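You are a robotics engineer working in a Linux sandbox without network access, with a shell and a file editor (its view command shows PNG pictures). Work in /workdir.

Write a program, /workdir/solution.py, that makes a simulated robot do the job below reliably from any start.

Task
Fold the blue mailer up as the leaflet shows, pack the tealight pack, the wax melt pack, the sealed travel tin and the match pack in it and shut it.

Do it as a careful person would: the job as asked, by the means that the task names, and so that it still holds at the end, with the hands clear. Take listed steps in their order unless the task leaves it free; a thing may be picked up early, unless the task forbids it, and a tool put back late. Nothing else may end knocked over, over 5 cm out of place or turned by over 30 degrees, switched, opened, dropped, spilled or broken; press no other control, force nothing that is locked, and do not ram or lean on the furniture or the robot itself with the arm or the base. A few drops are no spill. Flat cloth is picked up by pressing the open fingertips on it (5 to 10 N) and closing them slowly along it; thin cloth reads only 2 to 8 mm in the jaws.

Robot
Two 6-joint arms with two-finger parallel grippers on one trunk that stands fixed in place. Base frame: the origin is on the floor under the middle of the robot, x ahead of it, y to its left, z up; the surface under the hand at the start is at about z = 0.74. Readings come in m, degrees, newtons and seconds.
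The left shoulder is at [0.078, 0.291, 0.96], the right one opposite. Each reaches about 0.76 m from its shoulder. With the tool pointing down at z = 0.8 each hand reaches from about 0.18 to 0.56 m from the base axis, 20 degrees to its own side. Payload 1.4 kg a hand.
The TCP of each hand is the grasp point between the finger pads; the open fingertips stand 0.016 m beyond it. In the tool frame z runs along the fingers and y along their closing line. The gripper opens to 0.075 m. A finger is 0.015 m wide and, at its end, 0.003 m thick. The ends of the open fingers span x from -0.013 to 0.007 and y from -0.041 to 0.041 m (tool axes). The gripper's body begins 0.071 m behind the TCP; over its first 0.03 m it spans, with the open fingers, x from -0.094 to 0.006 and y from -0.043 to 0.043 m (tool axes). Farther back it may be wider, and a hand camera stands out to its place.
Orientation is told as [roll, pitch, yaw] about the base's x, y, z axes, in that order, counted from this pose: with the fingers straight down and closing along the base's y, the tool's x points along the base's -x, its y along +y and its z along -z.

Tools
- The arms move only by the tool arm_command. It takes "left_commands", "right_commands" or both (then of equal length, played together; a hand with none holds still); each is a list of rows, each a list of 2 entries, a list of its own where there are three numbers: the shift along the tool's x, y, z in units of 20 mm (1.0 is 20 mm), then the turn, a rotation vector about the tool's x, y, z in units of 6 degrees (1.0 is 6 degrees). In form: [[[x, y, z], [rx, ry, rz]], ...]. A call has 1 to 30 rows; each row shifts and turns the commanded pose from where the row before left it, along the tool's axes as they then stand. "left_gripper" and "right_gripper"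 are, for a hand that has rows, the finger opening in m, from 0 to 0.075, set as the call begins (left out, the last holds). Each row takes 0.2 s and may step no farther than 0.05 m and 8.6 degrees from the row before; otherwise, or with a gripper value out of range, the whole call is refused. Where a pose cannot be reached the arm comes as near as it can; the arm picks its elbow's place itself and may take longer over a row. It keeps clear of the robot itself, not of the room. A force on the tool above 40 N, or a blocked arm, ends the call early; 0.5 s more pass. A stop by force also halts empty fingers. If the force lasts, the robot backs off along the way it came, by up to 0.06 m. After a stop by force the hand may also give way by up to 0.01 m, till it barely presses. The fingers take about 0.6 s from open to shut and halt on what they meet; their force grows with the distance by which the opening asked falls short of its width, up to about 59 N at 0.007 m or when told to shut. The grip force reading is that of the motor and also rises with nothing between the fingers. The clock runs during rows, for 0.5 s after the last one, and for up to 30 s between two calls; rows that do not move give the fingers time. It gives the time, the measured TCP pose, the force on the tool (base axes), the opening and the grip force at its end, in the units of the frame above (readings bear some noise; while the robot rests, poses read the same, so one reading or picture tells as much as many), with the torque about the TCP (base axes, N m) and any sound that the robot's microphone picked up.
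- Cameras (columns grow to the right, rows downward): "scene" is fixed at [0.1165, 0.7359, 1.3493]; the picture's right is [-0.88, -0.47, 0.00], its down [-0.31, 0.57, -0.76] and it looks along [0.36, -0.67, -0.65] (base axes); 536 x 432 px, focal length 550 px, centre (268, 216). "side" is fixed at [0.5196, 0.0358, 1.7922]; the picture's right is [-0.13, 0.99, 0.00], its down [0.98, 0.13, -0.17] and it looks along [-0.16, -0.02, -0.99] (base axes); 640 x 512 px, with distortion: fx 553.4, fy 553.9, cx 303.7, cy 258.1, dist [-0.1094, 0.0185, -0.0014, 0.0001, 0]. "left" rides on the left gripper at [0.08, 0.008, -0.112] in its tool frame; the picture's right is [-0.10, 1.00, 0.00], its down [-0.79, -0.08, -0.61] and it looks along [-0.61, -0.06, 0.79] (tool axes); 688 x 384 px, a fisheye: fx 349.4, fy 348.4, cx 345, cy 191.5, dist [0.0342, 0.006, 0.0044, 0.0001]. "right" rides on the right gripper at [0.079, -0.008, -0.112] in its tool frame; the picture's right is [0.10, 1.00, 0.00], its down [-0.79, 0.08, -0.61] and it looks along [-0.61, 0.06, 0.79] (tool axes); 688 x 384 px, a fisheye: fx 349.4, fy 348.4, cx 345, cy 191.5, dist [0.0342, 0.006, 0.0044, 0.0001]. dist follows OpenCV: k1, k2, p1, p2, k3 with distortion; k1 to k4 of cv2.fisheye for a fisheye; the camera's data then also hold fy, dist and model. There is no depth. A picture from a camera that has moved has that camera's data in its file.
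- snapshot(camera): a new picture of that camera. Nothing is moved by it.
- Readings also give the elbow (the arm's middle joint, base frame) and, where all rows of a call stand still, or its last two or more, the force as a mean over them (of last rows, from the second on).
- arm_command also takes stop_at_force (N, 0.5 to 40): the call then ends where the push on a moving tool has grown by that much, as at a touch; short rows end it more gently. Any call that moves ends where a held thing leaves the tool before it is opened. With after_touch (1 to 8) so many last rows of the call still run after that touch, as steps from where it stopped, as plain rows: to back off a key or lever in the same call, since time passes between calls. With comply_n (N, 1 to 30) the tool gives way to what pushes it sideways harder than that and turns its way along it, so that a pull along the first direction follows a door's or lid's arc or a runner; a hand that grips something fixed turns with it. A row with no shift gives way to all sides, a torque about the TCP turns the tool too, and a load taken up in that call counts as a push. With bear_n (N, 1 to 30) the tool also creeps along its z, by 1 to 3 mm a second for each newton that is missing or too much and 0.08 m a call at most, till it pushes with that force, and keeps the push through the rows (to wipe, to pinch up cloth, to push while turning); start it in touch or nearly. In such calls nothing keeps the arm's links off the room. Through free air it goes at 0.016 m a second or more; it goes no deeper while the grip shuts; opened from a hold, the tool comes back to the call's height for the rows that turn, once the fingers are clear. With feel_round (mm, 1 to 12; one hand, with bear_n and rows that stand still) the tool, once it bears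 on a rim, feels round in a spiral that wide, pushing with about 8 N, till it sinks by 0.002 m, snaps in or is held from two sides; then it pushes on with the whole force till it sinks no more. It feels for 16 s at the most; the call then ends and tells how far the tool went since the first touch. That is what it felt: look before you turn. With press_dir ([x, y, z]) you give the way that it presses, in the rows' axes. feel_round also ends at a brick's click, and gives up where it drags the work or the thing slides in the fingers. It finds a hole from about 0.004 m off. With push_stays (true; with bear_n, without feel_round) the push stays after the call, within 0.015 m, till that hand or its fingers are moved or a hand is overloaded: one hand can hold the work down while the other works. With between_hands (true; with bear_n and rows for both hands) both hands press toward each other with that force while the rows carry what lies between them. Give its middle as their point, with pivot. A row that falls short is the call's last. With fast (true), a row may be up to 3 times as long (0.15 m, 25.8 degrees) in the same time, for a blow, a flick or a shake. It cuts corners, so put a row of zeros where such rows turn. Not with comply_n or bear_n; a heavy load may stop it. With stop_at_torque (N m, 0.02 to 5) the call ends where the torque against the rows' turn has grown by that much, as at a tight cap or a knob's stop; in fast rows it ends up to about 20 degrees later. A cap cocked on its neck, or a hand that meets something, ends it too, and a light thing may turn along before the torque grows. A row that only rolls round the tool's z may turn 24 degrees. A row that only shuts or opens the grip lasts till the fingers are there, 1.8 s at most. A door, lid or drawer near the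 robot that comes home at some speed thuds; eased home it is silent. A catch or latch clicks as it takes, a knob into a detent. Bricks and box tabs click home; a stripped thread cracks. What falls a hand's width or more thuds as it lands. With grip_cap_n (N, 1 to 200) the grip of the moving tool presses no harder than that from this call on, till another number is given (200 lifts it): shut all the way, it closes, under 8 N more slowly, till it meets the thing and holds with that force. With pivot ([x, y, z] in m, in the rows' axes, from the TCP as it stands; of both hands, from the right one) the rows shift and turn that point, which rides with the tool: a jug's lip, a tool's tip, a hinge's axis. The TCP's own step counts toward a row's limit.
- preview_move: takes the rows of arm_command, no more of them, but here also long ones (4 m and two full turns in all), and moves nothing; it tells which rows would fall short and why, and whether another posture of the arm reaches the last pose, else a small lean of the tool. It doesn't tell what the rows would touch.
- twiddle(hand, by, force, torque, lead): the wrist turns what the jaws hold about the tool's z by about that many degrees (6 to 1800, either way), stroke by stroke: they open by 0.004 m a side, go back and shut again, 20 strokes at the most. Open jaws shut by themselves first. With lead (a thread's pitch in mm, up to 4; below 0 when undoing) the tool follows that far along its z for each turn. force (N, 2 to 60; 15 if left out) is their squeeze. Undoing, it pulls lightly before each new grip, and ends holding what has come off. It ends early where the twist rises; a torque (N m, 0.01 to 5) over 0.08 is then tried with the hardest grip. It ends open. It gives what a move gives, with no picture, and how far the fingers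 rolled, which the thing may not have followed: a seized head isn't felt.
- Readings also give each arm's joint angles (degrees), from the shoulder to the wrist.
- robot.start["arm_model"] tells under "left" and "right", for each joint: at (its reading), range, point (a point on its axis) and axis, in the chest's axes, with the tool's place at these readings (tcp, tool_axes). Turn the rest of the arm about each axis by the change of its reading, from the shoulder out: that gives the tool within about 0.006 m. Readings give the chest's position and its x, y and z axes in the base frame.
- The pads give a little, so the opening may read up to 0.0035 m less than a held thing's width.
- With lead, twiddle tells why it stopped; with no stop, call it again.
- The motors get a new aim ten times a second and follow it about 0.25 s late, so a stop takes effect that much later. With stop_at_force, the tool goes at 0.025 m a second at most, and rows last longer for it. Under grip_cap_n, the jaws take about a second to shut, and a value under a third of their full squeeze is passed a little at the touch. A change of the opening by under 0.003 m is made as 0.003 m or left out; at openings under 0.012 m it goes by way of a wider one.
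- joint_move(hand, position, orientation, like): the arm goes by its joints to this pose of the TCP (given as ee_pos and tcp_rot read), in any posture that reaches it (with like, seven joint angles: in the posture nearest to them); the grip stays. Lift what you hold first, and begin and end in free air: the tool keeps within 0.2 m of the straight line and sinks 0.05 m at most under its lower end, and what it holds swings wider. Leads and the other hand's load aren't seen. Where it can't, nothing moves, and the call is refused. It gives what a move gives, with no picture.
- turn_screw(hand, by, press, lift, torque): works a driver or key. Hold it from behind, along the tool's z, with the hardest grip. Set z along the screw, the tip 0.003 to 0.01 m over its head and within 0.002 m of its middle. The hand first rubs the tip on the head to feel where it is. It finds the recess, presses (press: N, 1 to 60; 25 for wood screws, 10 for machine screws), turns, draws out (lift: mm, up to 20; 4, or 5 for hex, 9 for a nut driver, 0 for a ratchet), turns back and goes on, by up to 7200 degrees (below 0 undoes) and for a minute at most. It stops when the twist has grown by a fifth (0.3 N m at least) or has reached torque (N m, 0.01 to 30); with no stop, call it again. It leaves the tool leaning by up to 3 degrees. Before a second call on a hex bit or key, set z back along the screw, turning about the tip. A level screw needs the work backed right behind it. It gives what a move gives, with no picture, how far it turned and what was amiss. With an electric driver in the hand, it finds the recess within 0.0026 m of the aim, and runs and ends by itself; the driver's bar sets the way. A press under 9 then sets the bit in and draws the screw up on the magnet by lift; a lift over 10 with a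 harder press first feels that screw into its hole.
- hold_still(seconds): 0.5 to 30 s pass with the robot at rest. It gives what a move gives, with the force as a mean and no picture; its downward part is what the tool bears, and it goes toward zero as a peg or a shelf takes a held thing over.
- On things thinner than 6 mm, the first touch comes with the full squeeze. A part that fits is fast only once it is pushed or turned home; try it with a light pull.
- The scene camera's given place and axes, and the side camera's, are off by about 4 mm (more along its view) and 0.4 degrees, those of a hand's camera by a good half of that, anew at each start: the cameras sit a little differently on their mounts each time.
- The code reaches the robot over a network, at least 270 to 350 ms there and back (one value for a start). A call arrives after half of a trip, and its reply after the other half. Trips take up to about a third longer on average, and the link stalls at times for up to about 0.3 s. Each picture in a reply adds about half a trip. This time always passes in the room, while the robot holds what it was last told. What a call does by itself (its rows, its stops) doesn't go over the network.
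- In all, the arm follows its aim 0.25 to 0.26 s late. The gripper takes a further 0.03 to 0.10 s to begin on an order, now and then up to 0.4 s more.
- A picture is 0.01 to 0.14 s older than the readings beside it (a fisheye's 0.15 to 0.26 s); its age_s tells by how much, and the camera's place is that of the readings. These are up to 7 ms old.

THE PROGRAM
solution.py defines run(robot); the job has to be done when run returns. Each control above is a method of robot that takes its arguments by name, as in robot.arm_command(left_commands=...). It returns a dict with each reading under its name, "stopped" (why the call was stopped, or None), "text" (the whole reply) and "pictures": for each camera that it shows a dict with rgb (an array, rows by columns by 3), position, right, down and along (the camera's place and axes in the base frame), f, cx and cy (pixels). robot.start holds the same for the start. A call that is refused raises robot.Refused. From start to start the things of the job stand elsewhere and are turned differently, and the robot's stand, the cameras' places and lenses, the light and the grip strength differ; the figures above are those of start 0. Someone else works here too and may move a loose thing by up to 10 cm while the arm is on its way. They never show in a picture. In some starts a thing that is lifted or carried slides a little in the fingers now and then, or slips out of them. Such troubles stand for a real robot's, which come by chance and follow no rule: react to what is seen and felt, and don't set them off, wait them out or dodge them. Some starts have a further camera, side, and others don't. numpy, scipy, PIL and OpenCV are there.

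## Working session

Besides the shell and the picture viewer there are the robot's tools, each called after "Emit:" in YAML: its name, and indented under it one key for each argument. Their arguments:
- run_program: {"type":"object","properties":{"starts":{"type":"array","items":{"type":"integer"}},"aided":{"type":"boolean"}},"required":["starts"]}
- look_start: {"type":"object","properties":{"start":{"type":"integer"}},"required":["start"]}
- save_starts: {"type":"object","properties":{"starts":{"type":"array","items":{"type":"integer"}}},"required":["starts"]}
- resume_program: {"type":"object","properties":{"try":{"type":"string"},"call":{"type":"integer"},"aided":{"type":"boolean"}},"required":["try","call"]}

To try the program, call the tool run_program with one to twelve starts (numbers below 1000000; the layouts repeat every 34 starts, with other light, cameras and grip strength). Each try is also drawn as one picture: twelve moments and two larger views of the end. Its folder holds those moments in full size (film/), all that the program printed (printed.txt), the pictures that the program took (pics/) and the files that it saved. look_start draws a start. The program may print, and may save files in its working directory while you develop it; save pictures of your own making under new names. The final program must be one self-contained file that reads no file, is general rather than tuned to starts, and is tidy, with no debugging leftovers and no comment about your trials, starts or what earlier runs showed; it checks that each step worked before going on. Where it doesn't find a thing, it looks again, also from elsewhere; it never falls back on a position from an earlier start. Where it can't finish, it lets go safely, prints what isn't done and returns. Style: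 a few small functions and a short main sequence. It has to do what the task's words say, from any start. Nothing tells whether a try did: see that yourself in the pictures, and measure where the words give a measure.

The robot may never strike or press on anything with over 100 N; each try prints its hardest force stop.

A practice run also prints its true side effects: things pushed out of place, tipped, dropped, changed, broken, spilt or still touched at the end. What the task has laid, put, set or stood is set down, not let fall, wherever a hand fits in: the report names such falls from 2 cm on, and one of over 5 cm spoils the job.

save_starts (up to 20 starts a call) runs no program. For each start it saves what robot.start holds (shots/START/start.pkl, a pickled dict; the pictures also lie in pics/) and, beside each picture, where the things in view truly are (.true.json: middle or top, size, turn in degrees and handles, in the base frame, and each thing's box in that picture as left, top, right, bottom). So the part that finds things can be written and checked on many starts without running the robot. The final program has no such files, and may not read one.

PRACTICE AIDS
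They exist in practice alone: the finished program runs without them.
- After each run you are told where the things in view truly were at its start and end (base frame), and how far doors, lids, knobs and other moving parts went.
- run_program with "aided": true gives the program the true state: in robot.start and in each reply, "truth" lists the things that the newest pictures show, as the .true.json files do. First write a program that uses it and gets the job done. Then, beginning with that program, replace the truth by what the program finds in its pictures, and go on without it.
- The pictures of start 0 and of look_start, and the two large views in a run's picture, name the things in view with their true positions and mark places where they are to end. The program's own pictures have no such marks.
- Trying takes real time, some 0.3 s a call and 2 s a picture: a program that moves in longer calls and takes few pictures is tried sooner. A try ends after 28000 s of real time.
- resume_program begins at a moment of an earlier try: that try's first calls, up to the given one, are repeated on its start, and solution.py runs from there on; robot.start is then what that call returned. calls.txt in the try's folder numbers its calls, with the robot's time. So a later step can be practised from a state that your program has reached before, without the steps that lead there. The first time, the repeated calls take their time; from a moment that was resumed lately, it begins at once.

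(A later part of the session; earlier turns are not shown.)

```bash
cd /workdir; sed -n 480,960p solution.py
```

```text
        return lying(self.get('place', x))

    def angles(self, x=None):
        return {name: float(self.get(name, x)[0]) for name in FOLDS}

    def frames(self, x=None):
        return frames_of(self.place(x), self.angles(x))

    def settle(self, views, free, spread):
        """A coarse fit, by silhouettes, of what is too uncertain for its edges to be found."""
        maps, steps = [card_map(view(self.x)) for _, view in views], np.eye(len(self.x))[free] * spread

        def score(z):
            x = self.x + z @ steps
            frames = self.frames(x)
            return sum(cover(view(x), shown, frames) for (_, view), shown in zip(views, maps)) / 40 - z @ z / 2
        z = np.zeros(len(free))
        for way in np.eye(len(free)):
            z = max((z + way * v for v in np.linspace(-3, 3, 13)), key=score)
        return self.x + climb(score, z, np.full(len(free), 0.4), 2)[1] @ steps

    def update(self, views, reaches=(14, 8, 4, 2)):
        """Fits the belief to views: (camera, function from the state to the posed picture). Gives the count of matched edge points."""
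        self.reset('jitter', 0, self.PARTS['jitter'])
        sigma = np.sqrt(np.diag(self.cov))
        parts = {camera for camera, _ in views} | {'jitter', 'place'} | {f for f in FOLDS if sigma[self.index[f]] > 0.1}
        active = np.sort(np.concatenate([self.index[k] for k in parts]))
        prior = np.linalg.inv(self.cov / np.outer(sigma, sigma))
        alone = sigma / np.sqrt(np.diag(prior))
        free = active[alone[active] > self.COARSE[active]]
        x = self.settle(views, free, alone) if len(free) else self.x.copy()
        for reach in reaches:
            frames = self.frames(x)
            found = [(view, find_edges(view(x), frames, reach)) for _, view in views]
            found = [(view, e) for view, e in found if e]
            if not found:
                return 0

            def misfit(x):
                frames = self.frames(x)
                return np.concatenate([edge_misfit(view(x), frames, e) for view, e in found])
            r0, x0 = misfit(x), x.copy()
            J = np.zeros((len(r0), len(x)))
            for i in active:
                J[:, i] = (misfit(x + np.eye(len(x))[i] * sigma[i] * 0.01) - r0) * 100
            for scale in np.geomspace(reach / 2, max(0.5, reach / 8), 8):
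                r = r0 + J @ ((x - x0) / sigma)
                w = 0.25 / (1 + (r / scale) ** 2) ** 2 / max(1, scale) ** 2
                H = J.T @ (J * w[:, None]) + prior
                x = x - sigma * np.linalg.solve(H, J.T @ (w * r) + prior @ ((x - self.x) / sigma))
        self.x, self.cov = x, np.linalg.inv(H) * np.outer(sigma, sigma)
        return int((abs(misfit(x)) < 1.2).sum())

    def agreement(self, views):
        """The share of the mailer's silhouette that shows blue, less the share that shows the table."""
        pics, frames = [view(self.x) for _, view in views], self.frames()
        maps = [card_map(pic) for pic in pics]
        return sum(cover(p, m, frames) for p, m in zip(pics, maps)) / (sum(cover(p, abs(m), frames) for p, m in zip(pics, maps)) + 1)


class Hand:
    """One arm: turns true poses and forces into commands, and readings into true poses and forces."""

    def __init__(self, rig, side):
        start = rig.robot.start
        self.rig, self.name = rig, NAME[side]
        self.kin = Kin(start['arm_model'][self.name], np.array(start['chest position']))
        self.cmd = self.read()
        self.mount = np.linalg.inv(self.cmd) @ camera_pose(start['pictures'][self.name])
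        self.shift = np.zeros(3)

    def reading(self, key):
        return self.rig.last[self.name + '_' + key]

    def opening(self):
        return self.reading('grip_width') * 1000

    def read(self):
        return pose(self.reading('ee_pos'), rpy(*self.reading('tcp_rot')))

    def solve(self, T):
        q, room = self.kin.ik(T, np.radians(self.reading('joint angles'))[[0, 1, 3, 4, 5, 6]])
        if room < -20 and apart(self.kin.fk(q)[0], T)[0] > 0.004:
            raise Failed('the %s hand cannot reach that far' % self.name)
        return q

    def reaches(self, T, hull=OPEN_HULL):
        """Whether the arm can stand at T, with some room to its joints' ends, to its full stretch and to the robot's body."""
        spare = 0.006 * self.rig.mishaps
        hull, farther = apply(T, hull) - spare, pose((0.015 + spare) * unit(T[:3, 3] - self.kin.point[0])) @ T
        return ((hull[:, 0] > 0.175) | (hull[:, 2] > 0.888)).all() and self.kin.ik(T)[1] > 8 and self.kin.ik(farther)[1] > 0

    def bent(self, read):
        q = self.solve(read)
        return q + FLEX * (q - self.solve(self.cmd))

    def corrected(self, q, x=None):
        e = self.rig.belief.get(self.name, x)
        T = self.kin.fk(q + e[:6])[0]
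        return pose(T[:3, 3] + e[6:9], cv2.Rodrigues(e[9:])[0] @ T[:3, :3])

    def true(self):
        return self.corrected(self.bent(self.read()))

    def command(self, T, *loads):
        """The command under which the tool stands at T while it exerts the loads: force, point, force, point ..."""
        e = self.rig.belief.get(self.name)
        q = self.solve(pose(T[:3, 3] - e[6:9], cv2.Rodrigues(-e[9:])[0] @ T[:3, :3]))
        wrench = sum((np.r_[force, np.cross(point - T[:3, 3], force)] for force, point in zip(loads[::2], loads[1::2])), np.zeros(6))
        sprung = self.kin.jac(q)[1].T @ wrench / SPRING
        sprung /= max(1, np.degrees(abs(sprung).max()) / 12.3)
        return self.kin.fk(q - e[:6] + (1 + FLEX) * sprung)[0]

    def push(self):
        """The force that the fingertips exert, from how far the joints are sprung."""
        q = self.solve(self.read())
        T, J = self.kin.jac(q)
        A = J[:3].T + np.cross(J[3:].T, T[:3, :3] @ [0, 0, 0.015])
        return np.linalg.lstsq(A / SPRING[:, None], self.solve(self.cmd) - q, rcond=None)[0]

    def view(self, pic):
        q = self.bent(camera_pose(pic) @ np.linalg.inv(self.mount))
        belief, mount = self.rig.belief, pose(-self.shift) @ self.mount
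        pic = dict(pic, fingers=[project(posed(pic, mount), (FINGER + (0, self.opening() / 2, 0)) * (1, s, 1) / 1000) for s in (-1, 1)])
        return lambda x: posed(pic, self.corrected(q, x) @ twist(belief.get('jitter', x)) @ mount)

    def tip_shift(self, pic):
        """Where the open fingertips stand in the hand camera's picture, as a shift of the tool."""
        pic = posed(pic, self.mount)
        tips = [find_tip(pic, uv) for uv in project(pic, APEX)]
        if any(t is None for t in tips):
            return None
        fit = least_squares(lambda m: (project(pic, APEX + m / 1000) - tips).ravel(), np.zeros(3))
        return fit.x / 1000 if abs(fit.fun).max() < 1.5 else None


class Rig:
    """Both arms and the cameras."""

    def __init__(self, robot):
        self.robot, self.last, self.belief = robot, robot.start, Belief()
        self.clicks = self.mishaps = 0
        self.hands = {side: Hand(self, side) for side in 'LR'}
        self.fixed = [camera for camera in ('scene', 'side') if camera in robot.start['pictures']]

    def play(self, ways, grip, options):
        """One call along commanded poses. If card or an item slips from the jaws, it goes on from there."""
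        call = dict(options)
        for side, way in ways.items():
            steps = [np.linalg.inv(A) @ B for A, B in zip([self.hands[side].cmd] + way, way)]
            call[NAME[side] + '_commands'] = [[(D[:3, 3] / 0.02).tolist(), (np.degrees(rotvec(D[:3, :3])) / 6).tolist()] for D in steps]
            if side in grip:
                call[NAME[side] + '_gripper'] = float(np.clip(grip[side] / 1000, 0, 0.075))
        self.last = self.robot.arm_command(**call)
        stopped = self.last['stopped']
        self.clicks += sum(line.count('click') for line in self.last['text'].split('\n') if line.startswith('heard'))
        short = [side for side in ways if NAME[side] + ' hand out of reach' in self.last['text']]
        for side, way in ways.items():
            self.hands[side].cmd = self.hands[side].read() if stopped or side in short else way[-1]
        if stopped and 'left the tool' in stopped:
            row = int(re.search(r'\d+', stopped).group())
            self.send({side: way[row - 1:] for side, way in ways.items()}, grip=grip)
        elif stopped or short:
            raise Failed(stopped or 'a hand could not get to its place')

    def send(self, paths, step=0.02, deg=6.0, grip=None, wait=0, **options):
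        """Plays the commanded poses of both hands together, in rows of at most step and deg; grip is in mm."""
        grip = grip or {}
        paths = {h: [self.hands[h].cmd] + paths.get(h, []) for h in {*paths, *grip}}
        n = max(2, *map(len, paths.values()))
        paths = {h: p + p[-1:] * (n - len(p)) for h, p in paths.items()}
        ways = {h: [] for h in paths}
        for i in range(1, n):
            gaps = [apart(p[i - 1], p[i]) for p in paths.values()]
            k = max(1, *(int(np.ceil(max(d / step, a / deg) - 1e-6)) for d, a in gaps))
            for h, p in paths.items():
                ways[h] += [blend(p[i - 1], p[i], (j + 1) / k) for j in range(k)]
        ways = {h: w + w[-1:] * wait for h, w in ways.items()}
        for first in range(0, max(map(len, ways.values())), 30):
            self.play({h: way[first:first + 30] for h, way in ways.items()}, grip, options)

    def move(self, **options):
        """Moves the hands (L=, R=) through true poses; a tuple adds the force to push with there."""
        paths = {h: options.pop(h) for h in 'LR' if h in options}
        paths = {h: p if isinstance(p, list) else [p] for h, p in paths.items()}
        self.send({h: [self.hands[h].command(*(a if isinstance(a, tuple) else (a,))) for a in p] for h, p in paths.items()}, **options)

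    def pause(self, seconds):
        self.last = self.robot.hold_still(seconds=seconds)

    def jump(self, side, T):
        """Goes to T by the joints, which also puts an end to any doubt about the commanded pose."""
        hand = self.hands[side]
        angles = Rot.from_matrix(T[:3, :3] @ DOWN).as_euler('xyz', degrees=True)
        self.last = self.robot.joint_move(hand=hand.name, position=T[:3, 3].tolist(), orientation=angles.tolist())
        hand.cmd = hand.read() if self.last['stopped'] else T

    def view(self, camera):
        pic = self.robot.snapshot(camera=camera)['pictures'][camera]
        for hand in self.hands.values():
            if hand.name == camera:
                return camera, hand.view(pic)
        return camera, lambda x: posed(pic, camera_pose(pic) @ twist(self.belief.get(camera, x)))


X, Y, Z = np.eye(3)
SIGN = {'L': -1, 'R': 1}
OTHER = {'L': 'R', 'R': 'L'}
PARK = {'L': pose([0.28, 0.33, 0.93], DOWN), 'R': pose([0.28, -0.33, 0.93], DOWN)}
TIP = np.array([0.001, 0.0, 0.0153])
TRAVEL = dict(step=0.035, deg=8)
HAND_BOXES = np.array([((-28, -45, -4), (8, 45, 17)), ((-50, -53, -28), (8, 53, -4)), ((-72, -60, -50), (8, 60, -28)),
                       ((-94, -66, -200), (8, 66, -50)), ((0, -20, -138), (102, 20, -105))]) / 1000


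def aim(spin=0, out=0, back=0):
    """A hand's axes in the mailer's frame: fingers down and closing along x, camera in front;
    then spun about z, and its body leant toward +y (back) and +x (out)."""
    return turn(Y, out) @ turn(X, -back) @ turn(Z, spin) @ np.array([[0, -1, 0], [-1, 0, 0], [0, 0, -1.0]])


def raised(T, mm):
    return pose(mm / 1000 * Z) @ T


class Arc:
    """The way of a fingertip that rides at a point of a panel while a crease turns."""

    def __init__(self, job, crease, point, axes, panel=None, pad=0, **bent):
        self.job, self.crease, self.point, self.axes, self.pad = job, crease, point, axes, pad
        self.panel, self.bent = panel or crease, bent

    def at(self, angle):
        return self.job.on_panel(self.panel, self.point, **self.bent, **{self.crease: angle})

    def spoke(self, angle):
        return (self.at(angle) - self.at(angle + 180)) / 2

    def spot(self, angle, across=0.0, along=0.0, shift=(0, 0, 0)):
        force = across * unit(self.spoke(angle + 90)) - along * unit(self.spoke(angle))
        axes = self.axes(angle) if callable(self.axes) else self.axes
        return self.job.spot(self.at(angle) + shift, axes, self.pad, force)

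    def felt(self, near):
        """The angle at which the fingertip stands, and how hard it turns the panel."""
        tip, force = self.job.feel(self.job.worker, self.pad)
        d = tip - self.at(near) + self.spoke(near)
        angle = near + np.degrees(np.arctan2(d @ self.spoke(near + 90), d @ self.spoke(near)))
        return angle, force @ unit(self.spoke(angle + 90))


class Job:
    """Two-handed work in the mailer's frame (mm), which may be mirrored in x."""

    def __init__(self, rig):
        self.rig, self.belief, self.holding, self.braced = rig, rig.belief, None, False
        self.items, self.room, self.carried = {}, None, None
        self.rolled, self.latched, self.packed, self.folded = set(), set(), set(), set()
        self.sides('R')

    def sides(self, worker, mirror=None):
        self.worker, self.helper, self.mirror = worker, OTHER[worker], mirror or SIGN[worker]

    def frame(self):
        return self.belief.place() @ np.diag([self.mirror, 1, 1, 1])

    def name(self, panel):
        """The panel's full name; of a pair, the one on the +x side."""
        return panel if panel in PANELS else panel + 'LR'[self.mirror > 0]

    def angle(self, panel):
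        return self.belief.angles()[self.name(panel)]

    def expect(self, spread=3.0, **angles):
        for panel, angle in angles.items():
            self.belief.reset(self.name(panel), angle, spread)

    def doubt(self, spread, *panels):
        for panel in panels:
            self.belief.loosen(self.name(panel), spread)

    def on_panel(self, panel, point, **bent):
        angles = {**self.belief.angles(), **{self.name(k): v for k, v in bent.items()}}
        flip = np.array([self.mirror, 1, 1])
        return flip * apply(panel_pose(self.name(panel), angles), flip * point / 1000) * 1000

    def tip(self, pad):
        """A point of the fingertips in the tool's frame: pad is its offset along the closing line, or (toward the camera, that)."""
        x, y = pad if isinstance(pad, tuple) else (0, pad)
        return TIP + np.array([x, self.mirror * y, 0]) / 1000

    def spot(self, point, axes, pad=0, force=(0, 0, 0)):
        """Pose, force and contact point of a hand whose fingertip is at point."""
        M = self.frame()
        P, R = apply(M, np.divide(point, 1000)), M[:3, :3] @ axes @ np.diag([1, self.mirror, 1])
        return pose(P - R @ self.tip(pad), R), M[:3, :3] @ force, P

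    def feel(self, side, pad=0):
        """A fingertip's place and push."""
        hand, back = self.rig.hands[side], np.linalg.inv(self.frame())
        return apply(back @ hand.true(), self.tip(pad)) * 1000, back[:3, :3] @ hand.push()

    def lag(self, spot):
        """How far the working hand has stayed from a spot."""
        return apart(self.rig.hands[self.worker].true(), spot[0])[0] * 1000

    def help(self, spots, grip=None, **options):
        self.rig.move(**{self.helper: spots}, grip=None if grip is None else {self.helper: grip}, **options)

    def work(self, spots, grip=None, **options):
        """Moves the working hand, while a holding hand takes up its push."""
        paths = {self.worker: spots}
        if self.holding:
            T, press, P = self.holding
            if self.braced:
                paths[self.helper] = [(T, press, P, -force, point) for _, force, point in spots]
            else:
                extra = [0.5 * F * (1, 1, 0) + max(0, np.linalg.norm([*F[:2], max(F[2], 0)]) + 0.6 * min(F[2], 0)) * Z for _, F, _ in spots]
                paths[self.helper] = [(T, press - more, P) for more in extra]
        self.rig.move(**paths, grip=None if grip is None else {self.worker: grip}, **options)

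    def hover(self, point, axes, grip):
        """Brings the helping hand to a point by the mailer, and follows if a look shows that to have moved."""
        for _ in range(3):
            goal = self.spot(point, axes)[0]
            far = apart(self.rig.hands[self.helper].true(), goal)[0] > 0.2
            self.help(self.way_round(self.helper, goal) if far else [goal], grip=grip, **TRAVEL)
            self.look(0.006)
            if apart(goal, self.spot(point, axes)[0])[0] < 0.018:
                return

    def hold(self, point, axes, press=7, above=70):
        """Pins the mailer to the table with the helping hand's closed fingertips."""
        p = np.array([*point, 4.0])
        self.hover(p + above * Z, axes, 0)
        self.holding = self.spot(p, axes, force=-press * Z)
        self.help([self.spot(p + 10 * Z, axes), self.spot(p, axes), self.holding], step=0.012)

    def pinch(self, point, axes, above=60):
        """Takes the upright front wall from above with the helping hand."""
        self.hover(np.add(point, above * Z), axes, 40)
        self.holding = self.spot(point, axes)
        self.help([self.holding], step=0.015)
        self.help([self.holding], grip=0, wait=3)
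        self.expect(front=90)

    def bear(self, press):
        """Presses the pinched mailer down."""
        T, _, P = self.holding
        self.holding = T, -press * Z, P
        self.help([T, self.holding], step=0.012)

    def heel(self, degrees):
        """Lifts the pinched mailer's +x side, about the far end of its other side flap."""
        M, foot, R = self.frame(), -0.2 * X, turn(Y, -degrees)
        self.help([self.holding[0], M @ pose(foot - R @ foot, R) @ np.linalg.inv(M) @ self.holding[0]], step=0.012)

    def let_go(self, above=70, grip=None):
        T, self.holding, self.braced = self.holding[0], None, False
        if grip:
            self.help([T], step=0.012)
            self.help([T], grip=grip, wait=2)
        self.help([T, raised(T, above)], step=0.015)

    def sweep(self, arc, start, end, across, along=0.0, stride=20, limit=26):
        """Turns a panel along an arc, pushing as hard as it proves to need."""
        aimed = reached = start
        for _ in range(int((end - start) / stride) + 14):
            goal = min(end, aimed + stride, reached + stride + 5)
            self.work([arc.spot(a, across, along) for a in np.linspace(aimed, goal, 2 + int(abs(goal - aimed) / 15))[1:]], step=0.008)
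            aimed = goal
            reached, felt = arc.felt(aimed)
            self.expect(**{arc.crease: reached})
            if aimed == end and (reached > end - 1.5 or across == limit):
                break
            across = min(limit, max(felt, across + 0.2 * np.radians(aimed - reached) * np.linalg.norm(arc.spoke(aimed))))
        if reached < end - 16:
            raise Failed('the %s does not fold' % arc.crease)

    def look(self, moved=0.003, cameras=('left', 'right', 'scene')):
        """Corrects the belief by pictures, and seeks farther if the mailer is not where it was thought to be."""
        views = [self.rig.view(camera) for camera in cameras]
        for hand in NAME.values():
            self.belief.loosen(hand, [0] * 6 + [0.001] * 3 + [0.003] * 3)
        belief, fits = self.belief, []
        before = belief.x, belief.cov
        for spread in (moved, 0.035, 0.015):
            belief.x, belief.cov = before[0].copy(), before[1].copy()
            if len(fits) == 2:
                place = find_mailer([view(belief.x) for _, view in views], belief.angles())
                belief.reset('place', belief.get('place') if place is None else place, 0.001)
            belief.loosen('place', (spread, spread, min(8 * spread, 0.2)))
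            matched = belief.update(views)
            fits.append((belief.agreement(views) - 0.03 * len(fits), belief.x, belief.cov))
            if not moved or (matched > 60 and fits[-1][0] > 0.88):
                break
        agreement, belief.x, belief.cov = max(fits, key=lambda fit: fit[0])
        if agreement < 0.7:
            raise Failed('the mailer does not look as it should')
        return views

    def clearances(self, poses):
        """How far an open hand keeps from the standing parts of the mailer, at each of the poses."""
        rim = carried(self.belief.frames()[RIM_PANEL], RIM_POINT)
        points = np.vstack([rim, (rim + [rim[RIM_PANEL == k].mean(0) for k in RIM_PANEL]) / 2])
        points = points[points[:, 2] > TABLE + 0.015]
        local = np.array([apply(np.linalg.inv(T), points) for T in poses])[:, :, None]
        return np.linalg.norm(local - np.clip(local, HAND_BOXES[:, 0], HAND_BOXES[:, 1]), axis=3).min((1, 2), initial=1.0)

    def way_round(self, side, T):
        """A hand's way to T through free air, which swings out to its own side, goes over the top or passes in front where the mailer is in between."""
        def wide(A):
            return pose(-SIGN[side] * max(0, 0.28 + SIGN[side] * A[1, 3]) * Y) @ A

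        def high(A):
            return pose(max(0, 1.02 - A[2, 3]) * Z) @ A

        def near(A):
            return pose([min(0, 0.25 - A[0, 3]), 0, max(0, 0.95 - A[2, 3])]) @ A

        def along(way):
            return [blend(A, B, s) for A, B in zip([start] + way, way) for s in np.linspace(0, 1, 2 + int(max(np.divide(apart(A, B), (0.015, 15)))))]
        hand = self.rig.hands[side]
        start = hand.true()
        ways = [[T], [wide(start), T], [wide(T), T], [wide(start), wide(T), T]]
        ways += [[by(start), by(T), T] for by in (high, near) if hand.reaches(by(start)) and hand.reaches(by(T))]
        ways.sort(key=lambda way: np.sum(np.maximum(0, 0.04 - self.clearances(along(way))) ** 2) + 2e-4 * len(way))
        return next((way for way in ways if all(hand.kin.ik(A)[1] > 0 for A in along(way)[1:-1])), ways[0])

    def fly(self, goals, grip=None):
        self.rig.move(**{side: self.way_round(side, T) for side, T in goals.items()}, grip=None if grip is None else dict.fromkeys(goals, grip), **TRAVEL)

    def park(self, sides='LR'):
        self.fly({side: PARK[side] for side in sides})

    def withdraw(self):
        """Lets go of everything, draws both hands back along their fingers and parks them."""
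        self.holding, self.braced, self.carried = None, False, None
        busy = [side for side in (self.worker, self.helper) if apart(self.rig.hands[side].read(), PARK[side])[0] > 0.06]
        for side in busy:
            hand = self.rig.hands[side]
            T = hand.read()
            back = T @ pose(-0.07 * Z)
            for path, options in (([T], {}), ([T], dict(grip={side: hand.opening() + 18}, grip_cap_n=200)), ([back, raised(back, np.clip(980 - 1000 * back[2, 3], 0, 60))], {})):
                with suppress(Failed):
                    self.rig.send({side: path}, step=0.012, wait=2, **options)
        for side in (self.worker, self.helper):
            with suppress(Failed):
                self.park(side)
            self.rig.jump(side, PARK[side])


SIDE = {'tealight pack': 'L', 'wax melt pack': 'L', TIN: 'R', 'match pack': 'R'}
LOOKOUTS = (0.29, 0.28, 2), (0.45, 0.27, -5), (0.33, 0.42, 4), (0.26, 0.16, 14), (0.5, 0.4, -14), (0.42, 0.1, -10)
SOFT_GRIP = 12


def note_items(job, views, names, limit=0.04):
    """Notes where those of the items lie that show clearly. Gives their names."""
    pics, seen = [view(job.belief.x) for _, view in views], []
    for name in names:
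        known = job.items.get(name)
        fits = [fit for pic in pics for fit in find_item(pic, name, known) if fit[0] < limit]
        if fits:
            job.items[name] = min(fits, key=lambda fit: fit[0] + (0 if known is None else 0.3 * np.linalg.norm(fit[1][:2] - known[:2])))[1]
            seen.append(name)
    return seen


def seek_items(job, names):
    """Looks for the items from one lookout after another."""
    missing = list(names)
    for x, y, pitch in LOOKOUTS:
        if not missing:
            return
        sides = sorted({SIDE[name] for name in missing})
        goals = {s: pose([x, -SIGN[s] * y, 0.93], turn(Y, pitch) @ DOWN) for s in sides}
        if job.clearances(goals.values()).min() < 0.025:
            continue
        job.fly(goals, 75)
        for side in sides:
```

```bash
cd /workdir; sed -n 960,1440p solution.py
```

```text
        for side in sides:
            seen = note_items(job, [job.rig.view(NAME[side])], [name for name in missing if SIDE[name] == side])
            missing = [name for name in missing if name not in seen]
    seen = missing and note_items(job, [job.rig.view(camera) for camera in (*job.rig.fixed, 'left', 'right')], missing, 0.07)
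    if len(seen) < len(missing):
        raise Failed('the %s is nowhere to be seen' % next(name for name in missing if name not in seen))


def footprint(name, place):
    return apply(lying(place), item_points(name))[::2, :2]


def neighbours(job, name):
    return np.vstack([footprint(other, place) for other, place in job.items.items() if other != name])


def gap(points, others):
    return np.linalg.norm(points[:, None] - others[None], axis=2).min()


def grasp_of(job, name, place, upright=False, margin=0.005):
    """The plainest pose, with the width between the jaws, in which a hand can close round an item; or None."""
    side, (length, width, _) = SIDE[name], ITEMS[name]
    skews = (0, 30, -30, 60, -60, 90) if name == TIN else (0,) if upright else (0, 15, -15, 28, -28) + (90, 75, 105) * (length < 60)
    leans = [(0, 0)] if upright else [(a, b) for a in (0, -12, 12, -24, 24, -36, -45) for b in (0, -9, 9)]
    others, options = neighbours(job, name), []
    for skew, (lean, tilt) in product(skews, leans):
        askew = skew * (name != TIN)
        spin = ((30 if name == TIN else SIGN[side] * np.degrees(place[2])) + skew + 60) % 180 - 60
        R = turn(Z, SIGN[side] * spin) @ turn(Y, lean) @ turn(X, tilt) @ DOWN
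        T = pose(np.array([*place[:2], TABLE + 0.011 + 0.0004 * abs(tilt)]) - 0.008 * R[:, 2], R)
        span = length if askew > 60 else width / np.cos(np.radians(askew))
        crowded = gap(apply(T, np.outer((-1, 1), (span / 2000 + 0.018) * Y))[:, :2], others) < 0.02
        options.append((abs(lean) + 3 * abs(tilt) + 1.5 * min(abs(askew), 10 + abs(askew - 90)) + 30 * crowded, T, span))
    for _, T, span in sorted(options, key=lambda option: option[0]):
        way = T, T @ pose(-0.07 * Z)
        if job.room.admits(T) and all(map(job.rig.hands[side].reaches, way)) and job.clearances(way).min() > margin:
            return T, span


def come_over(job, name, upright):
    """Brings a hand over an item till its camera shows it lying under the jaws. Gives the grasp."""
    side = SIDE[name]
    for limit in (0.05, 0.05, 0.06, 0.08, 0.1, 0.12):
        before = job.items[name]
        grasp = grasp_of(job, name, before, upright)
        if grasp is None:
            return None
        job.fly({side: grasp[0] @ pose(-0.07 * Z)}, 75)
        if not note_items(job, [job.rig.view(NAME[side])], [name], limit):
            seek_items(job, [name])
            continue
        change = job.items[name] - before
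        change[2] = 0 if name == TIN else (change[2] + np.pi / 2) % np.pi - np.pi / 2
        if np.linalg.norm(change[:2]) < 0.012 and abs(change[2]) < 0.15:
            return lying(before + change) @ np.linalg.inv(lying(before)) @ grasp[0], grasp[1]
    raise Failed('the %s does not come into view under the hand' % name)


def pick(job, name, upright=False):
    """Takes an item with a light grip. Gives its pose in the hand, or None if there is no way to grasp it."""
    side = SIDE[name]
    for _ in range(4):
        grasp = come_over(job, name, upright)
        if grasp is None:
            return None
        T, width = grasp
        job.rig.move(**{side: [T @ pose(-0.03 * Z), T]}, grip={side: min(75, width + 26)}, step=0.015, wait=1)
        if apart(job.rig.hands[side].true(), T)[0] < 0.012:
            job.rig.move(**{side: T}, grip={side: 0}, grip_cap_n=SOFT_GRIP, wait=7)
            held = np.linalg.inv(job.rig.hands[side].true()) @ lying(job.items[name])
            held[1, 3] = -0.0105 * held[1, 2]
            if holds(job, name):
                job.carried = name, T
                return held
            job.rig.move(**{side: T}, grip={side: 75}, grip_cap_n=200, wait=2)
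        job.rig.move(**{side: T @ pose(-0.07 * Z)})
    raise Failed('the %s does not come into the jaws' % name)


def holds(job, name):
    return ITEMS[name][1] - 6 < job.rig.hands[SIDE[name]].opening() < 62


def set_down(job, name, T):
    """Lowers the held item till it stands. Tells whether it has got down as far as T."""
    job.rig.move(**{SIDE[name]: [raised(T, 8), (T, -2.5 * Z, T[:3, 3])]}, step=0.008, wait=1)
    return job.rig.hands[SIDE[name]].true()[2, 3] - T[2, 3] < 0.01


def ease_grip(job, name, T):
    side, job.carried = SIDE[name], None
    job.rig.move(**{side: T}, grip={side: min(75, max(job.rig.hands[side].opening(), ITEMS[name][1] - 2) + 9)}, grip_cap_n=200, wait=3)


def put_back(job):
    """After a mishap: sets an item that is still in the jaws down where it was taken from."""
    if job.carried and holds(job, job.carried[0]):
        name, T = job.carried
        side, now = SIDE[name], job.rig.hands[SIDE[name]].true()
        job.rig.move(**{side: raised(now, max(0, 1000 * (TABLE + 0.1 - now[2, 3])))}, step=0.012)
        job.fly({side: raised(T, 40)})
        set_down(job, name, T)
        ease_grip(job, name, T)


def free_spots(job, name, busy):
    """Places for an item, clear of the busy points and of the other items, the handiest first."""
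    room, side = job.room, -SIGN[SIDE[name]]
    edge = room.left if side > 0 else room.right
    others = neighbours(job, name)
    spots = [np.array([x, edge - side * inward, yaw]) for x in np.arange(max(0.27, room.near + 0.045), 0.6, 0.02)
             for inward in np.arange(0, 0.16, 0.02) for yaw in (0, 0.5, -0.5, 1.0, -1.0, 1.57)]
    for spot in sorted(spots, key=lambda p: np.hypot(p[0] - 0.43, p[1] - side * 0.33) + 0.02 * abs(p[2])):
        outline = footprint(name, spot)
        if gap(outline, others) > 0.035 and not in_the_way(outline, busy) and grasp_of(job, name, spot, True, 0.03):
            yield spot


def in_the_way(outline, busy):
    return (np.linalg.norm(outline[:, None] - busy[None, :, :2], axis=2) < busy[:, 2]).any()


def put_aside(job, name, busy):
    """Moves an item to a free spot on its side of the table."""
    side, hand = SIDE[name], job.rig.hands[SIDE[name]]
    held = None if next(free_spots(job, name, busy), None) is None else pick(job, name)
    if held is None:
        return
    start = goal = hand.true()
    for _ in range(3):
        job.rig.move(**{side: raised(goal, 40)})
        goals = (lying(spot + [0, 0, half]) @ np.linalg.inv(held) for spot in free_spots(job, name, busy) for half in (0, np.pi))
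        goal = next((T for T in goals if -60 < spin_of(side, T) < 120 and all(map(hand.reaches, (T, raised(T, 40), T @ pose(-0.07 * Z))))), start)
        job.fly({side: raised(goal, 40)})
        if not holds(job, name) or set_down(job, name, goal):
            break
        busy = np.vstack([busy, (*goal[:2, 3], 0.05)])
    if holds(job, name):
        job.items[name] = place_of(goal @ held)
        ease_grip(job, name, goal)
    job.rig.move(**{side: goal @ pose(-0.07 * Z)}, grip_cap_n=200)
    job.rig.send({}, grip={side: 75}, wait=2)
    if name not in note_items(job, [job.rig.view(NAME[side])], [other for other in ITEMS if SIDE[other] == side and other not in job.packed], 0.04):
        seek_items(job, [name])


def spin_of(side, T):
    """How far a hand's camera is turned from the robot toward that hand's own side."""
    return SIGN[side] * np.degrees(np.arctan2(-T[0, 1], T[1, 1]))


def place_of(T):
    return np.array([T[0, 3], T[1, 3], np.arctan2(T[1, 0], T[0, 0])])


def clear_table(job, busy):
    """Puts aside the items that lie in the way; busy holds discs (x, y, radius)."""
    for _ in range(3):
        for name in sorted(ITEMS, key=lambda name: -abs(job.items[name][1])):
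            if in_the_way(footprint(name, job.items[name]), busy):
                put_aside(job, name, busy)
                job.park(SIDE[name])


SHOULDER = {'L': np.array([0.078, 0.291, TABLE]), 'R': np.array([0.078, -0.291, TABLE])}
POSTURES = (0, 0.06, 0.87, 0, 0, 0), (0.06, 0, 0.84, 30, -15, -20), (-0.03, 0.12, 0.83, 40, 0, 20), \
    (0.03, 0.02, 0.85, 10, -25, 60), (-0.04, 0, 0.86, 0, 5, 90), (0.05, 0.12, 0.82, 15, -10, 40)
NEARER, FACING = np.array([0.392, 0, -np.pi / 2]), np.array([0.42, 0, -np.pi / 2])
LEAST_DEPTH = 0.56
EAR_FRONT, EAR_BACK, TUCK_SIDE, NOTCH = ((150, -64), (1, -1)), ((150, 64), (1, 1)), ((84, 231), (4, 3)), ((0, -111), (0, -1))


class Room:
    """Where there is room to work, judged from how the things lie at the start."""

    def __init__(self, place, items):
        rim, spots = apply(lying(place), RIM_POINT), np.array(list(items.values()))
        self.near, self.far = min(rim[:, 0].min(), spots[:, 0].min() - 0.02), max(rim[:, 0].max() + 0.008, LEAST_DEPTH)
        self.left, self.right = max(0.305, spots[:, 1].max()), min(-0.305, spots[:, 1].min())
        lid_left = np.cos(place[2]) > 0
        self.sideways = np.array([min(0.39, self.far - 0.219), -0.06 if lid_left else 0.06, np.radians(-8 if lid_left else -172)])

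    def admits(self, T):
        """Whether a hand at T keeps off the slope of the leaflet's stand."""
        x, y, z = apply(T, HULL).T
        return ((x < self.far - 0.005 + 0.58 * (z - TABLE)) | (abs(y) > 0.33)).all()


def seek_mailer(job):
    for x, y in ((0.28, 0.33), (0.25, 0.15), (0.3, 0.45)):
        job.rig.move(**{s: pose([x, -SIGN[s] * y, 0.95], turn(Z, SIGN[s] * 100 * y) @ DOWN) for s in 'LR'}, grip=dict(L=75, R=75), **TRAVEL)
        views = [job.rig.view(camera) for camera in (*job.rig.fixed, 'left', 'right')]
        place = find_mailer([view(job.belief.x) for _, view in views], {})
        if place is not None:
            job.belief.reset('place', place, (0.015, 0.015, 0.06))
            job.belief.update(views[:-2])
            return
    raise Failed('the mailer is nowhere to be seen')


def calibrate(job, side):
    """Learns an arm's errors from pictures of the flat blank."""
    hand, s = job.rig.hands[side], -SIGN[side]
    x, y, _ = job.belief.get('place')
    for dx, dy, z, lean, pitch, spin in POSTURES:
        T = pose([np.clip(x, 0.38, 0.45) + dx, np.clip(y, -0.07, 0.07) + s * dy, z], turn(X, -s * lean) @ turn(Y, pitch) @ turn(Z, -s * spin) @ DOWN)
        if hand.reaches(T):
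            job.rig.move(**{side: T}, wait=1, **TRAVEL)
            pic = job.rig.robot.snapshot(camera=hand.name)['pictures'][hand.name]
            shift = None if hand.shift.any() else hand.tip_shift(pic)
            hand.shift = hand.shift if shift is None else shift
            job.belief.update([(hand.name, hand.view(pic))], (24, 12, 6, 3, 2))
    job.rig.move(**{side: PARK[side]}, **TRAVEL)


def survey(job):
    seek_mailer(job)
    for side in 'LR':
        calibrate(job, side)
    seek_items(job, ITEMS)
    job.room = Room(job.belief.get('place'), job.items)


def route(job, goal):
    """Places on the mailer's way to goal that keep it off the leaflet's stand."""
    start = job.belief.get('place')
    change = goal - start
    change[2] = (change[2] + np.pi) % (2 * np.pi) - np.pi
    rim = carried(frames_of(np.eye(4), job.belief.angles())[RIM_PANEL], RIM_POINT)
    way = [start + s * change for s in np.linspace(0, 1, 2 + int(max(abs(change / (0.015, 0.015, 0.08)))))]
    return [start] + [place - X * max(0, apply(lying(place), rim[rim[:, 2] < 0.06])[:, 0].max() - job.room.far) for place in way[1:]]


def work_space(job, turning=False):
    """Discs (x, y, radius) that the mailer and the fingers will sweep."""
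    room = job.room
    discs = [(*FACING[:2], 0.2)] + [(FACING[0] + dx, dy, 0.06) for dx in (-0.05, 0.03) for dy in (-0.21, 0.21)]
    if turning:
        way = route(job, room.sideways)
        discs += [(*p[:2], 0.008) for place in way[1:] for p in apply(lying(place), RIM_POINT[::2])]
        discs += [(*place[:2], 0.19) for place in way] + [(*apply(lying(room.sideways), (0, 0.27, 0))[:2], 0.06)]
        swing = np.linspace(room.sideways, NEARER, 10)
        discs += [(*apply(lying(place), (x, y, 0))[:2], 0.04) for place in swing for x in (-0.195, 0.195) for y in (-0.04, 0.04)]
    return np.array(discs)


def finger_at(side, P):
    """A hand with its closed fingertips at P, leant as the reach asks."""
    out = (P - SHOULDER[side]) * (1, 1, 0)
    R = turn(np.cross(Z, out), -np.interp(np.linalg.norm(out), (0.4, 0.62), (0, 40))) @ turn(Z, SIGN[side] * 80) @ DOWN
    return pose(P - R @ TIP, R)


def nook_pairs(place):
    """Pairs of opposite inside corners of the blank, as (point, way out) for the left and the right hand."""
    for first, second in ((EAR_FRONT, EAR_BACK), (EAR_FRONT, TUCK_SIDE), (NOTCH, TUCK_SIDE)):
        for s in (1, -1):
            pair = [(np.array([side * x, y, 0]) / 1000, unit([side * u, v, 0])) for side, ((x, y), (u, v)) in ((s, first), (-s, second))]
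            yield dict(zip('RL', sorted(pair, key=lambda nook: apply(lying(place), nook[0])[1])))


def leads(job, nooks, way):
    """How many places of the way the fingertips can lead the blank through in these corners."""
    for k, place in enumerate(way):
        tips = {side: apply(lying(place), nooks[side][0]) for side in 'LR'}
        if tips['L'][1] < tips['R'][1] + 0.08 or not all(
                P[0] > job.room.near + 0.005 and job.rig.hands[side].reaches(finger_at(side, P), HULL) for side, P in tips.items()):
            return k
    return len(way)


def lead_blank(job, nooks, goal):
    """Sets a fingertip in each of two corners of the blank and leads it over the table toward goal."""
    def tips(place, out=0.0, up=0.0):
        return {side: apply(lying(place), point + out * way_out + up * Z) for side, (point, way_out) in nooks.items()}

    def spots(place, out=0.0, up=0.0, squeeze=0.0, down=0.0, coming=None):
        at = tips(place, out, up)
        drag = {side: 0 if coming is None else 0.6 * down * unit(P - tips(coming)[side]) for side, P in at.items()}
        return {side: (finger_at(side, P), squeeze * unit(at[OTHER[side]] - P) - down * Z + drag[side], P) for side, P in at.items()}

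    def go(stages, **options):
        job.rig.move(**{side: [stage[side] for stage in stages] for side in 'LR'}, **options)
    above = spots(job.belief.get('place'), 0.014, 0.06)
    if any(apart(job.rig.hands[side].true(), above[side][0])[0] > 0.15 for side in 'LR'):
        job.park()
    go([above], grip=dict(L=0, R=0), **TRAVEL)
    job.look(0.006)
    way = route(job, goal)
    way = way[:leads(job, nooks, way)]
    if len(way) > 1:
        go([spots(way[0], 0.014, 0.02), spots(way[0], 0.014), spots(way[0], 0.012, 0, 0, 4), spots(way[0], 0, 0, 3.5, 4)], step=0.01)
        for k in range(0, len(way) - 1, 4):
            end = way[k:k + 5][-1]
            go([spots(place, 0, 0, 3, 3.5, coming) for coming, place in zip(way[k:], way[k + 1:k + 5])], step=0.01)
            if max(np.linalg.norm(apply(job.rig.hands[side].true(), TIP) - P) for side, P in tips(end).items()) > 0.03:
                break
        go([spots(end, 0.003, 0, 0, 2), spots(end, 0.012, 0.006), spots(end, 0.014, 0.06)], step=0.015)
        job.belief.reset('place', end, (0.008, 0.008, 0.06))
        job.look()


def turn_blank(job):
    """Lays the flat blank with its lid to one side, where both hands can get at its walls."""
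    goal = job.room.sideways
    for _ in range(9):
        way = route(job, goal)
        if (abs(way[-1] - way[0]) < (0.014, 0.02, 0.1)).all():
            return
        lead_blank(job, max(nook_pairs(way[0]), key=lambda nooks: leads(job, nooks, way)), goal)
    raise Failed('the blank does not turn')


def lay_out(job):
    clear_table(job, work_space(job, True))
    turn_blank(job)


def crack_lid(job, push):
    """Lifts the flat lid by a finger's friction on the tuck flap's edge, till its crease keeps a slight bend."""
    arc = Arc(job, 'lid', (0, 283, 1), aim(-90, 0, 14), panel='tuck', pad=14, tuck=6)
    edge = np.array([0, 283.0, 0])
    job.work([job.spot(edge + (0, 12, 50), arc.axes, arc.pad)], grip=28, **TRAVEL)
    job.hold((0, 100), aim(-90, -5, -12), 8.5)
    job.work([job.spot(edge + out * Y, arc.axes, arc.pad, (0, -inward, -down)) for out, inward, down in ((10, 0, 0), (9, 0, 4), (0, 1, 4), (0, push, 3))], step=0.008)
    job.work([arc.spot(a, min(a / 20, 1) * 1.2, push) for a in (6, 12, 18, 24, 30)], step=0.008, wait=1)
    job.work([arc.spot(18, 1, push - 1), arc.spot(8, 0, push / 2), arc.spot(6), arc.spot(6, shift=(0, 25, 10))], step=0.008)
    job.let_go(30)
    job.expect(5, lid=7, tuck=2)
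    job.look()


def lid_gapes(job):
    return job.on_panel('tuck', (0, 283, 0))[2] > 10


def from_behind(angle):
    return aim(-90, 0, np.interp(angle, (50, 100, 150), (62, 50, 35)))


def hold_base(job):
    if not job.holding:
        job.hold((0, -24), aim(-90, -5, -52), 9, above=30)


def swing_lid_up(job):
    """Slides the closed fingers in under the lid and swings it up, so that the back wall follows."""
    hold_base(job)
    bend = job.angle('lid')
    job.work([job.spot((0, y, z), aim(-90, 0, 45)) for y, z in ((313, 28), (293, 3), (273, 3), (265, 33))], grip=0, step=0.015)
    way = [(10, 'tuck', 271, 10), (30, 'tuck', 271, 15), (50, 'tuck', 268, 18), (62, 'lid', 215, 15), (72, 'lid', 170, 10)]
    job.work([Arc(job, 'back', (0, y, -2), aim(-90, 0, 50), panel, lid=bend + give, tuck=3).spot(a, 120 / (y - 59)) for a, panel, y, give in way], step=0.015)
    arc = Arc(job, 'back', (0, 160, -2), from_behind, 'lid', lid=bend + 9)
    job.sweep(arc, 72, 115, 1.5, stride=22)
    job.work([arc.spot(a) for a in (100, 80, 60, 40)], step=0.015)
    job.expect(back=55)


def push_back_wall(job, end, limit):
    """Pushes the back wall over so far that it springs back to upright."""
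    arc, behind = Arc(job, 'back', (0, 109, -2), from_behind), job.spot((0, 200, 70), aim(-90, 0, 45))
    if not job.holding:
        job.fly({job.worker: behind[0]}, 0)
        hold_base(job)
    start = min(job.angle('back') - 13, 65)
    job.work([arc.spot(start)], step=0.015)
    job.sweep(arc, start, end, 1.5, stride=18, limit=limit)
    job.rig.pause(6)
    job.work([arc.spot(a, max(0, (a - 100) / 10)) for a in (135, 120, 100, 85)] + [behind], step=0.015)
    job.let_go(30)
    job.help([job.spot((30, -190, 70), aim(-90, 0, -40))], **TRAVEL)
    job.expect(25, back=80)
    job.expect(8, lid=-2)
    job.expect(10, bearL=-22, bearR=-22)
    job.look(0.006)


def lid_side(job):
    """The hand on whose side the lid lies while the mailer stands sideways."""
    return 'L' if np.cos(job.room.sideways[2]) > 0 else 'R'


def raise_back(job):
    job.sides(lid_side(job), -SIGN[lid_side(job)])
    for push in (7, 9, 6, 11):
        if not lid_gapes(job):
            crack_lid(job, push)
    if not lid_gapes(job):
        raise Failed('the lid does not lift')
    if job.angle('back') < 50:
        swing_lid_up(job)
    for end, limit in ((146, 20.5), (151, 23), (156, 26)):
        if job.angle('back') < 85:
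            push_back_wall(job, end, limit)
    if job.angle('back') < 80:
        raise Failed('the back wall does not stand')


def tipped(job, degrees, depth):
    """A hand astride the tuck flap of the tipped mailer, with its fingertips that far down the flap."""
    return job.spot(job.on_panel('tuck', (0, 283 - depth, 1), base=degrees), turn(X, -degrees * 0.6) @ aim(-90, -40, 0))


def slip_under_front(job, rod):
    """Tips the mailer backward by its lid, lays the closed fingers under the front wall and lowers it onto them.
    The tipping finger creeps down the tuck flap, so that its friction keeps the mailer from sliding."""
    job.help([tipped(job, 0, -32)], **TRAVEL)
    job.help([tipped(job, a, 14 + 0.6 * a) for a in (0, 10, 20, 30, 40)], step=0.015)
    job.work([job.spot((68, y, z), rod) for y, z in ((-149, 43), (-129, 3), (-92, 3))], grip=0, deg=8)
    job.help([tipped(job, a, 46 - 0.2 * a) for a in (30, 20, 10, 6)] + [tipped(job, 6, -32)], step=0.015)
    job.expect(5, base=7)
    job.doubt(3, 'front', 'lid')
    job.doubt(6, 'back')


def push_front_wall(job):
    """Pushes the front wall over so far that it springs back to upright."""
    arc = Arc(job, 'front', (68, -105, -2), lambda a: aim(np.interp(a, (20, 80), (-90, -82)), np.interp(a, (20, 80), (0, 16)), -45))
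    start, ahead = max(20, job.angle('front') - 12), job.spot((60, -170, 70), arc.axes(0))
    job.help([job.spot((0, 170, 260), aim(-90, -40, 10))], grip=45, **TRAVEL)
    if start > 20:
        job.work([ahead, arc.spot(start, shift=-30 * Y)], grip=0, **TRAVEL)
    else:
        slip_under_front(job, arc.axes(0))
    job.help([job.spot((-40, 40, 265), aim(-90, -35, 0)), job.spot((-50, 0, 200), aim(-100, -25, -5))], grip=0, **TRAVEL)
    job.hold((-20, 21), aim(-97, np.interp(job.belief.get('place')[0], (0.335, 0.365), (-12, -17)), -7), 18, above=90)
    lifted = job.angle('front') + 3 * job.angle('base')
    job.expect(0.05, base=0)
    if lifted < 7:
        raise Failed('the finger is not under the front wall')
    job.sweep(arc, start, 130, 5, stride=30)
    job.sweep(arc, 130, 147, 6, 2)
    job.work([arc.spot(a, max(0, (a - 100) / 10)) for a in (135, 120, 100, 85)] + [ahead], step=0.015)
    job.let_go(90)
    job.expect(25, front=80)
    job.expect(8, fearL=-8, fearR=-8)
    job.look()


def raise_front(job):
    job.sides(OTHER[lid_side(job)], -SIGN[lid_side(job)])
    if job.angle('front') < 68:
        push_front_wall(job)
    if job.angle('front') < 60:
        raise Failed('the front wall does not stand')


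def carry(job, goal):
    """Drags the pinched mailer to a new place."""
    T, _, P = job.holding
    way = route(job, goal)
    moves = [lying(place) @ np.linalg.inv(job.belief.place()) for place in way]
    job.holding = moves[-1] @ T, np.zeros(3), apply(moves[-1], P)
    job.help([raised(move @ T, 8) for move in moves] + [job.holding], step=0.015)
    job.belief.reset('place', way[-1], (0.006, 0.006, 0.05))


def face_robot(job):
    """Sets the mailer in the middle with its front wall toward the robot, unless it stands so."""
    if (abs(route(job, NEARER)[-1] - job.belief.get('place')) < (0.015, 0.015, 0.05)).all():
        return
    job.park(job.worker)
    grasps = [((x, -58, 36 if job.packed else 25), aim(-90, out, back)) for x, out, back in ((-30, -20, 0), (-10, -8, 0), (-45, -30, 0), (-45, -30, 10), (0, 0, 0))]
    job.pinch(*next((g for g in grasps if job.rig.hands[job.helper].reaches(job.spot(*g)[0])), grasps[0]))
    carry(job, NEARER)
    job.let_go(60, grip=40)
    if not job.latched:
        job.expect(8, front=82)
    job.look()


GRASP = (-50, -58, 25), aim(-90, -30, 0)


def stand_by(job, side):
    s = 1 if side == job.worker else -1
    job.rig.move(**{side: job.spot((170 * s, -40, 110), aim(60 * s, 30 * s, 0))}, **TRAVEL)


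def hand_over(job, worker):
```

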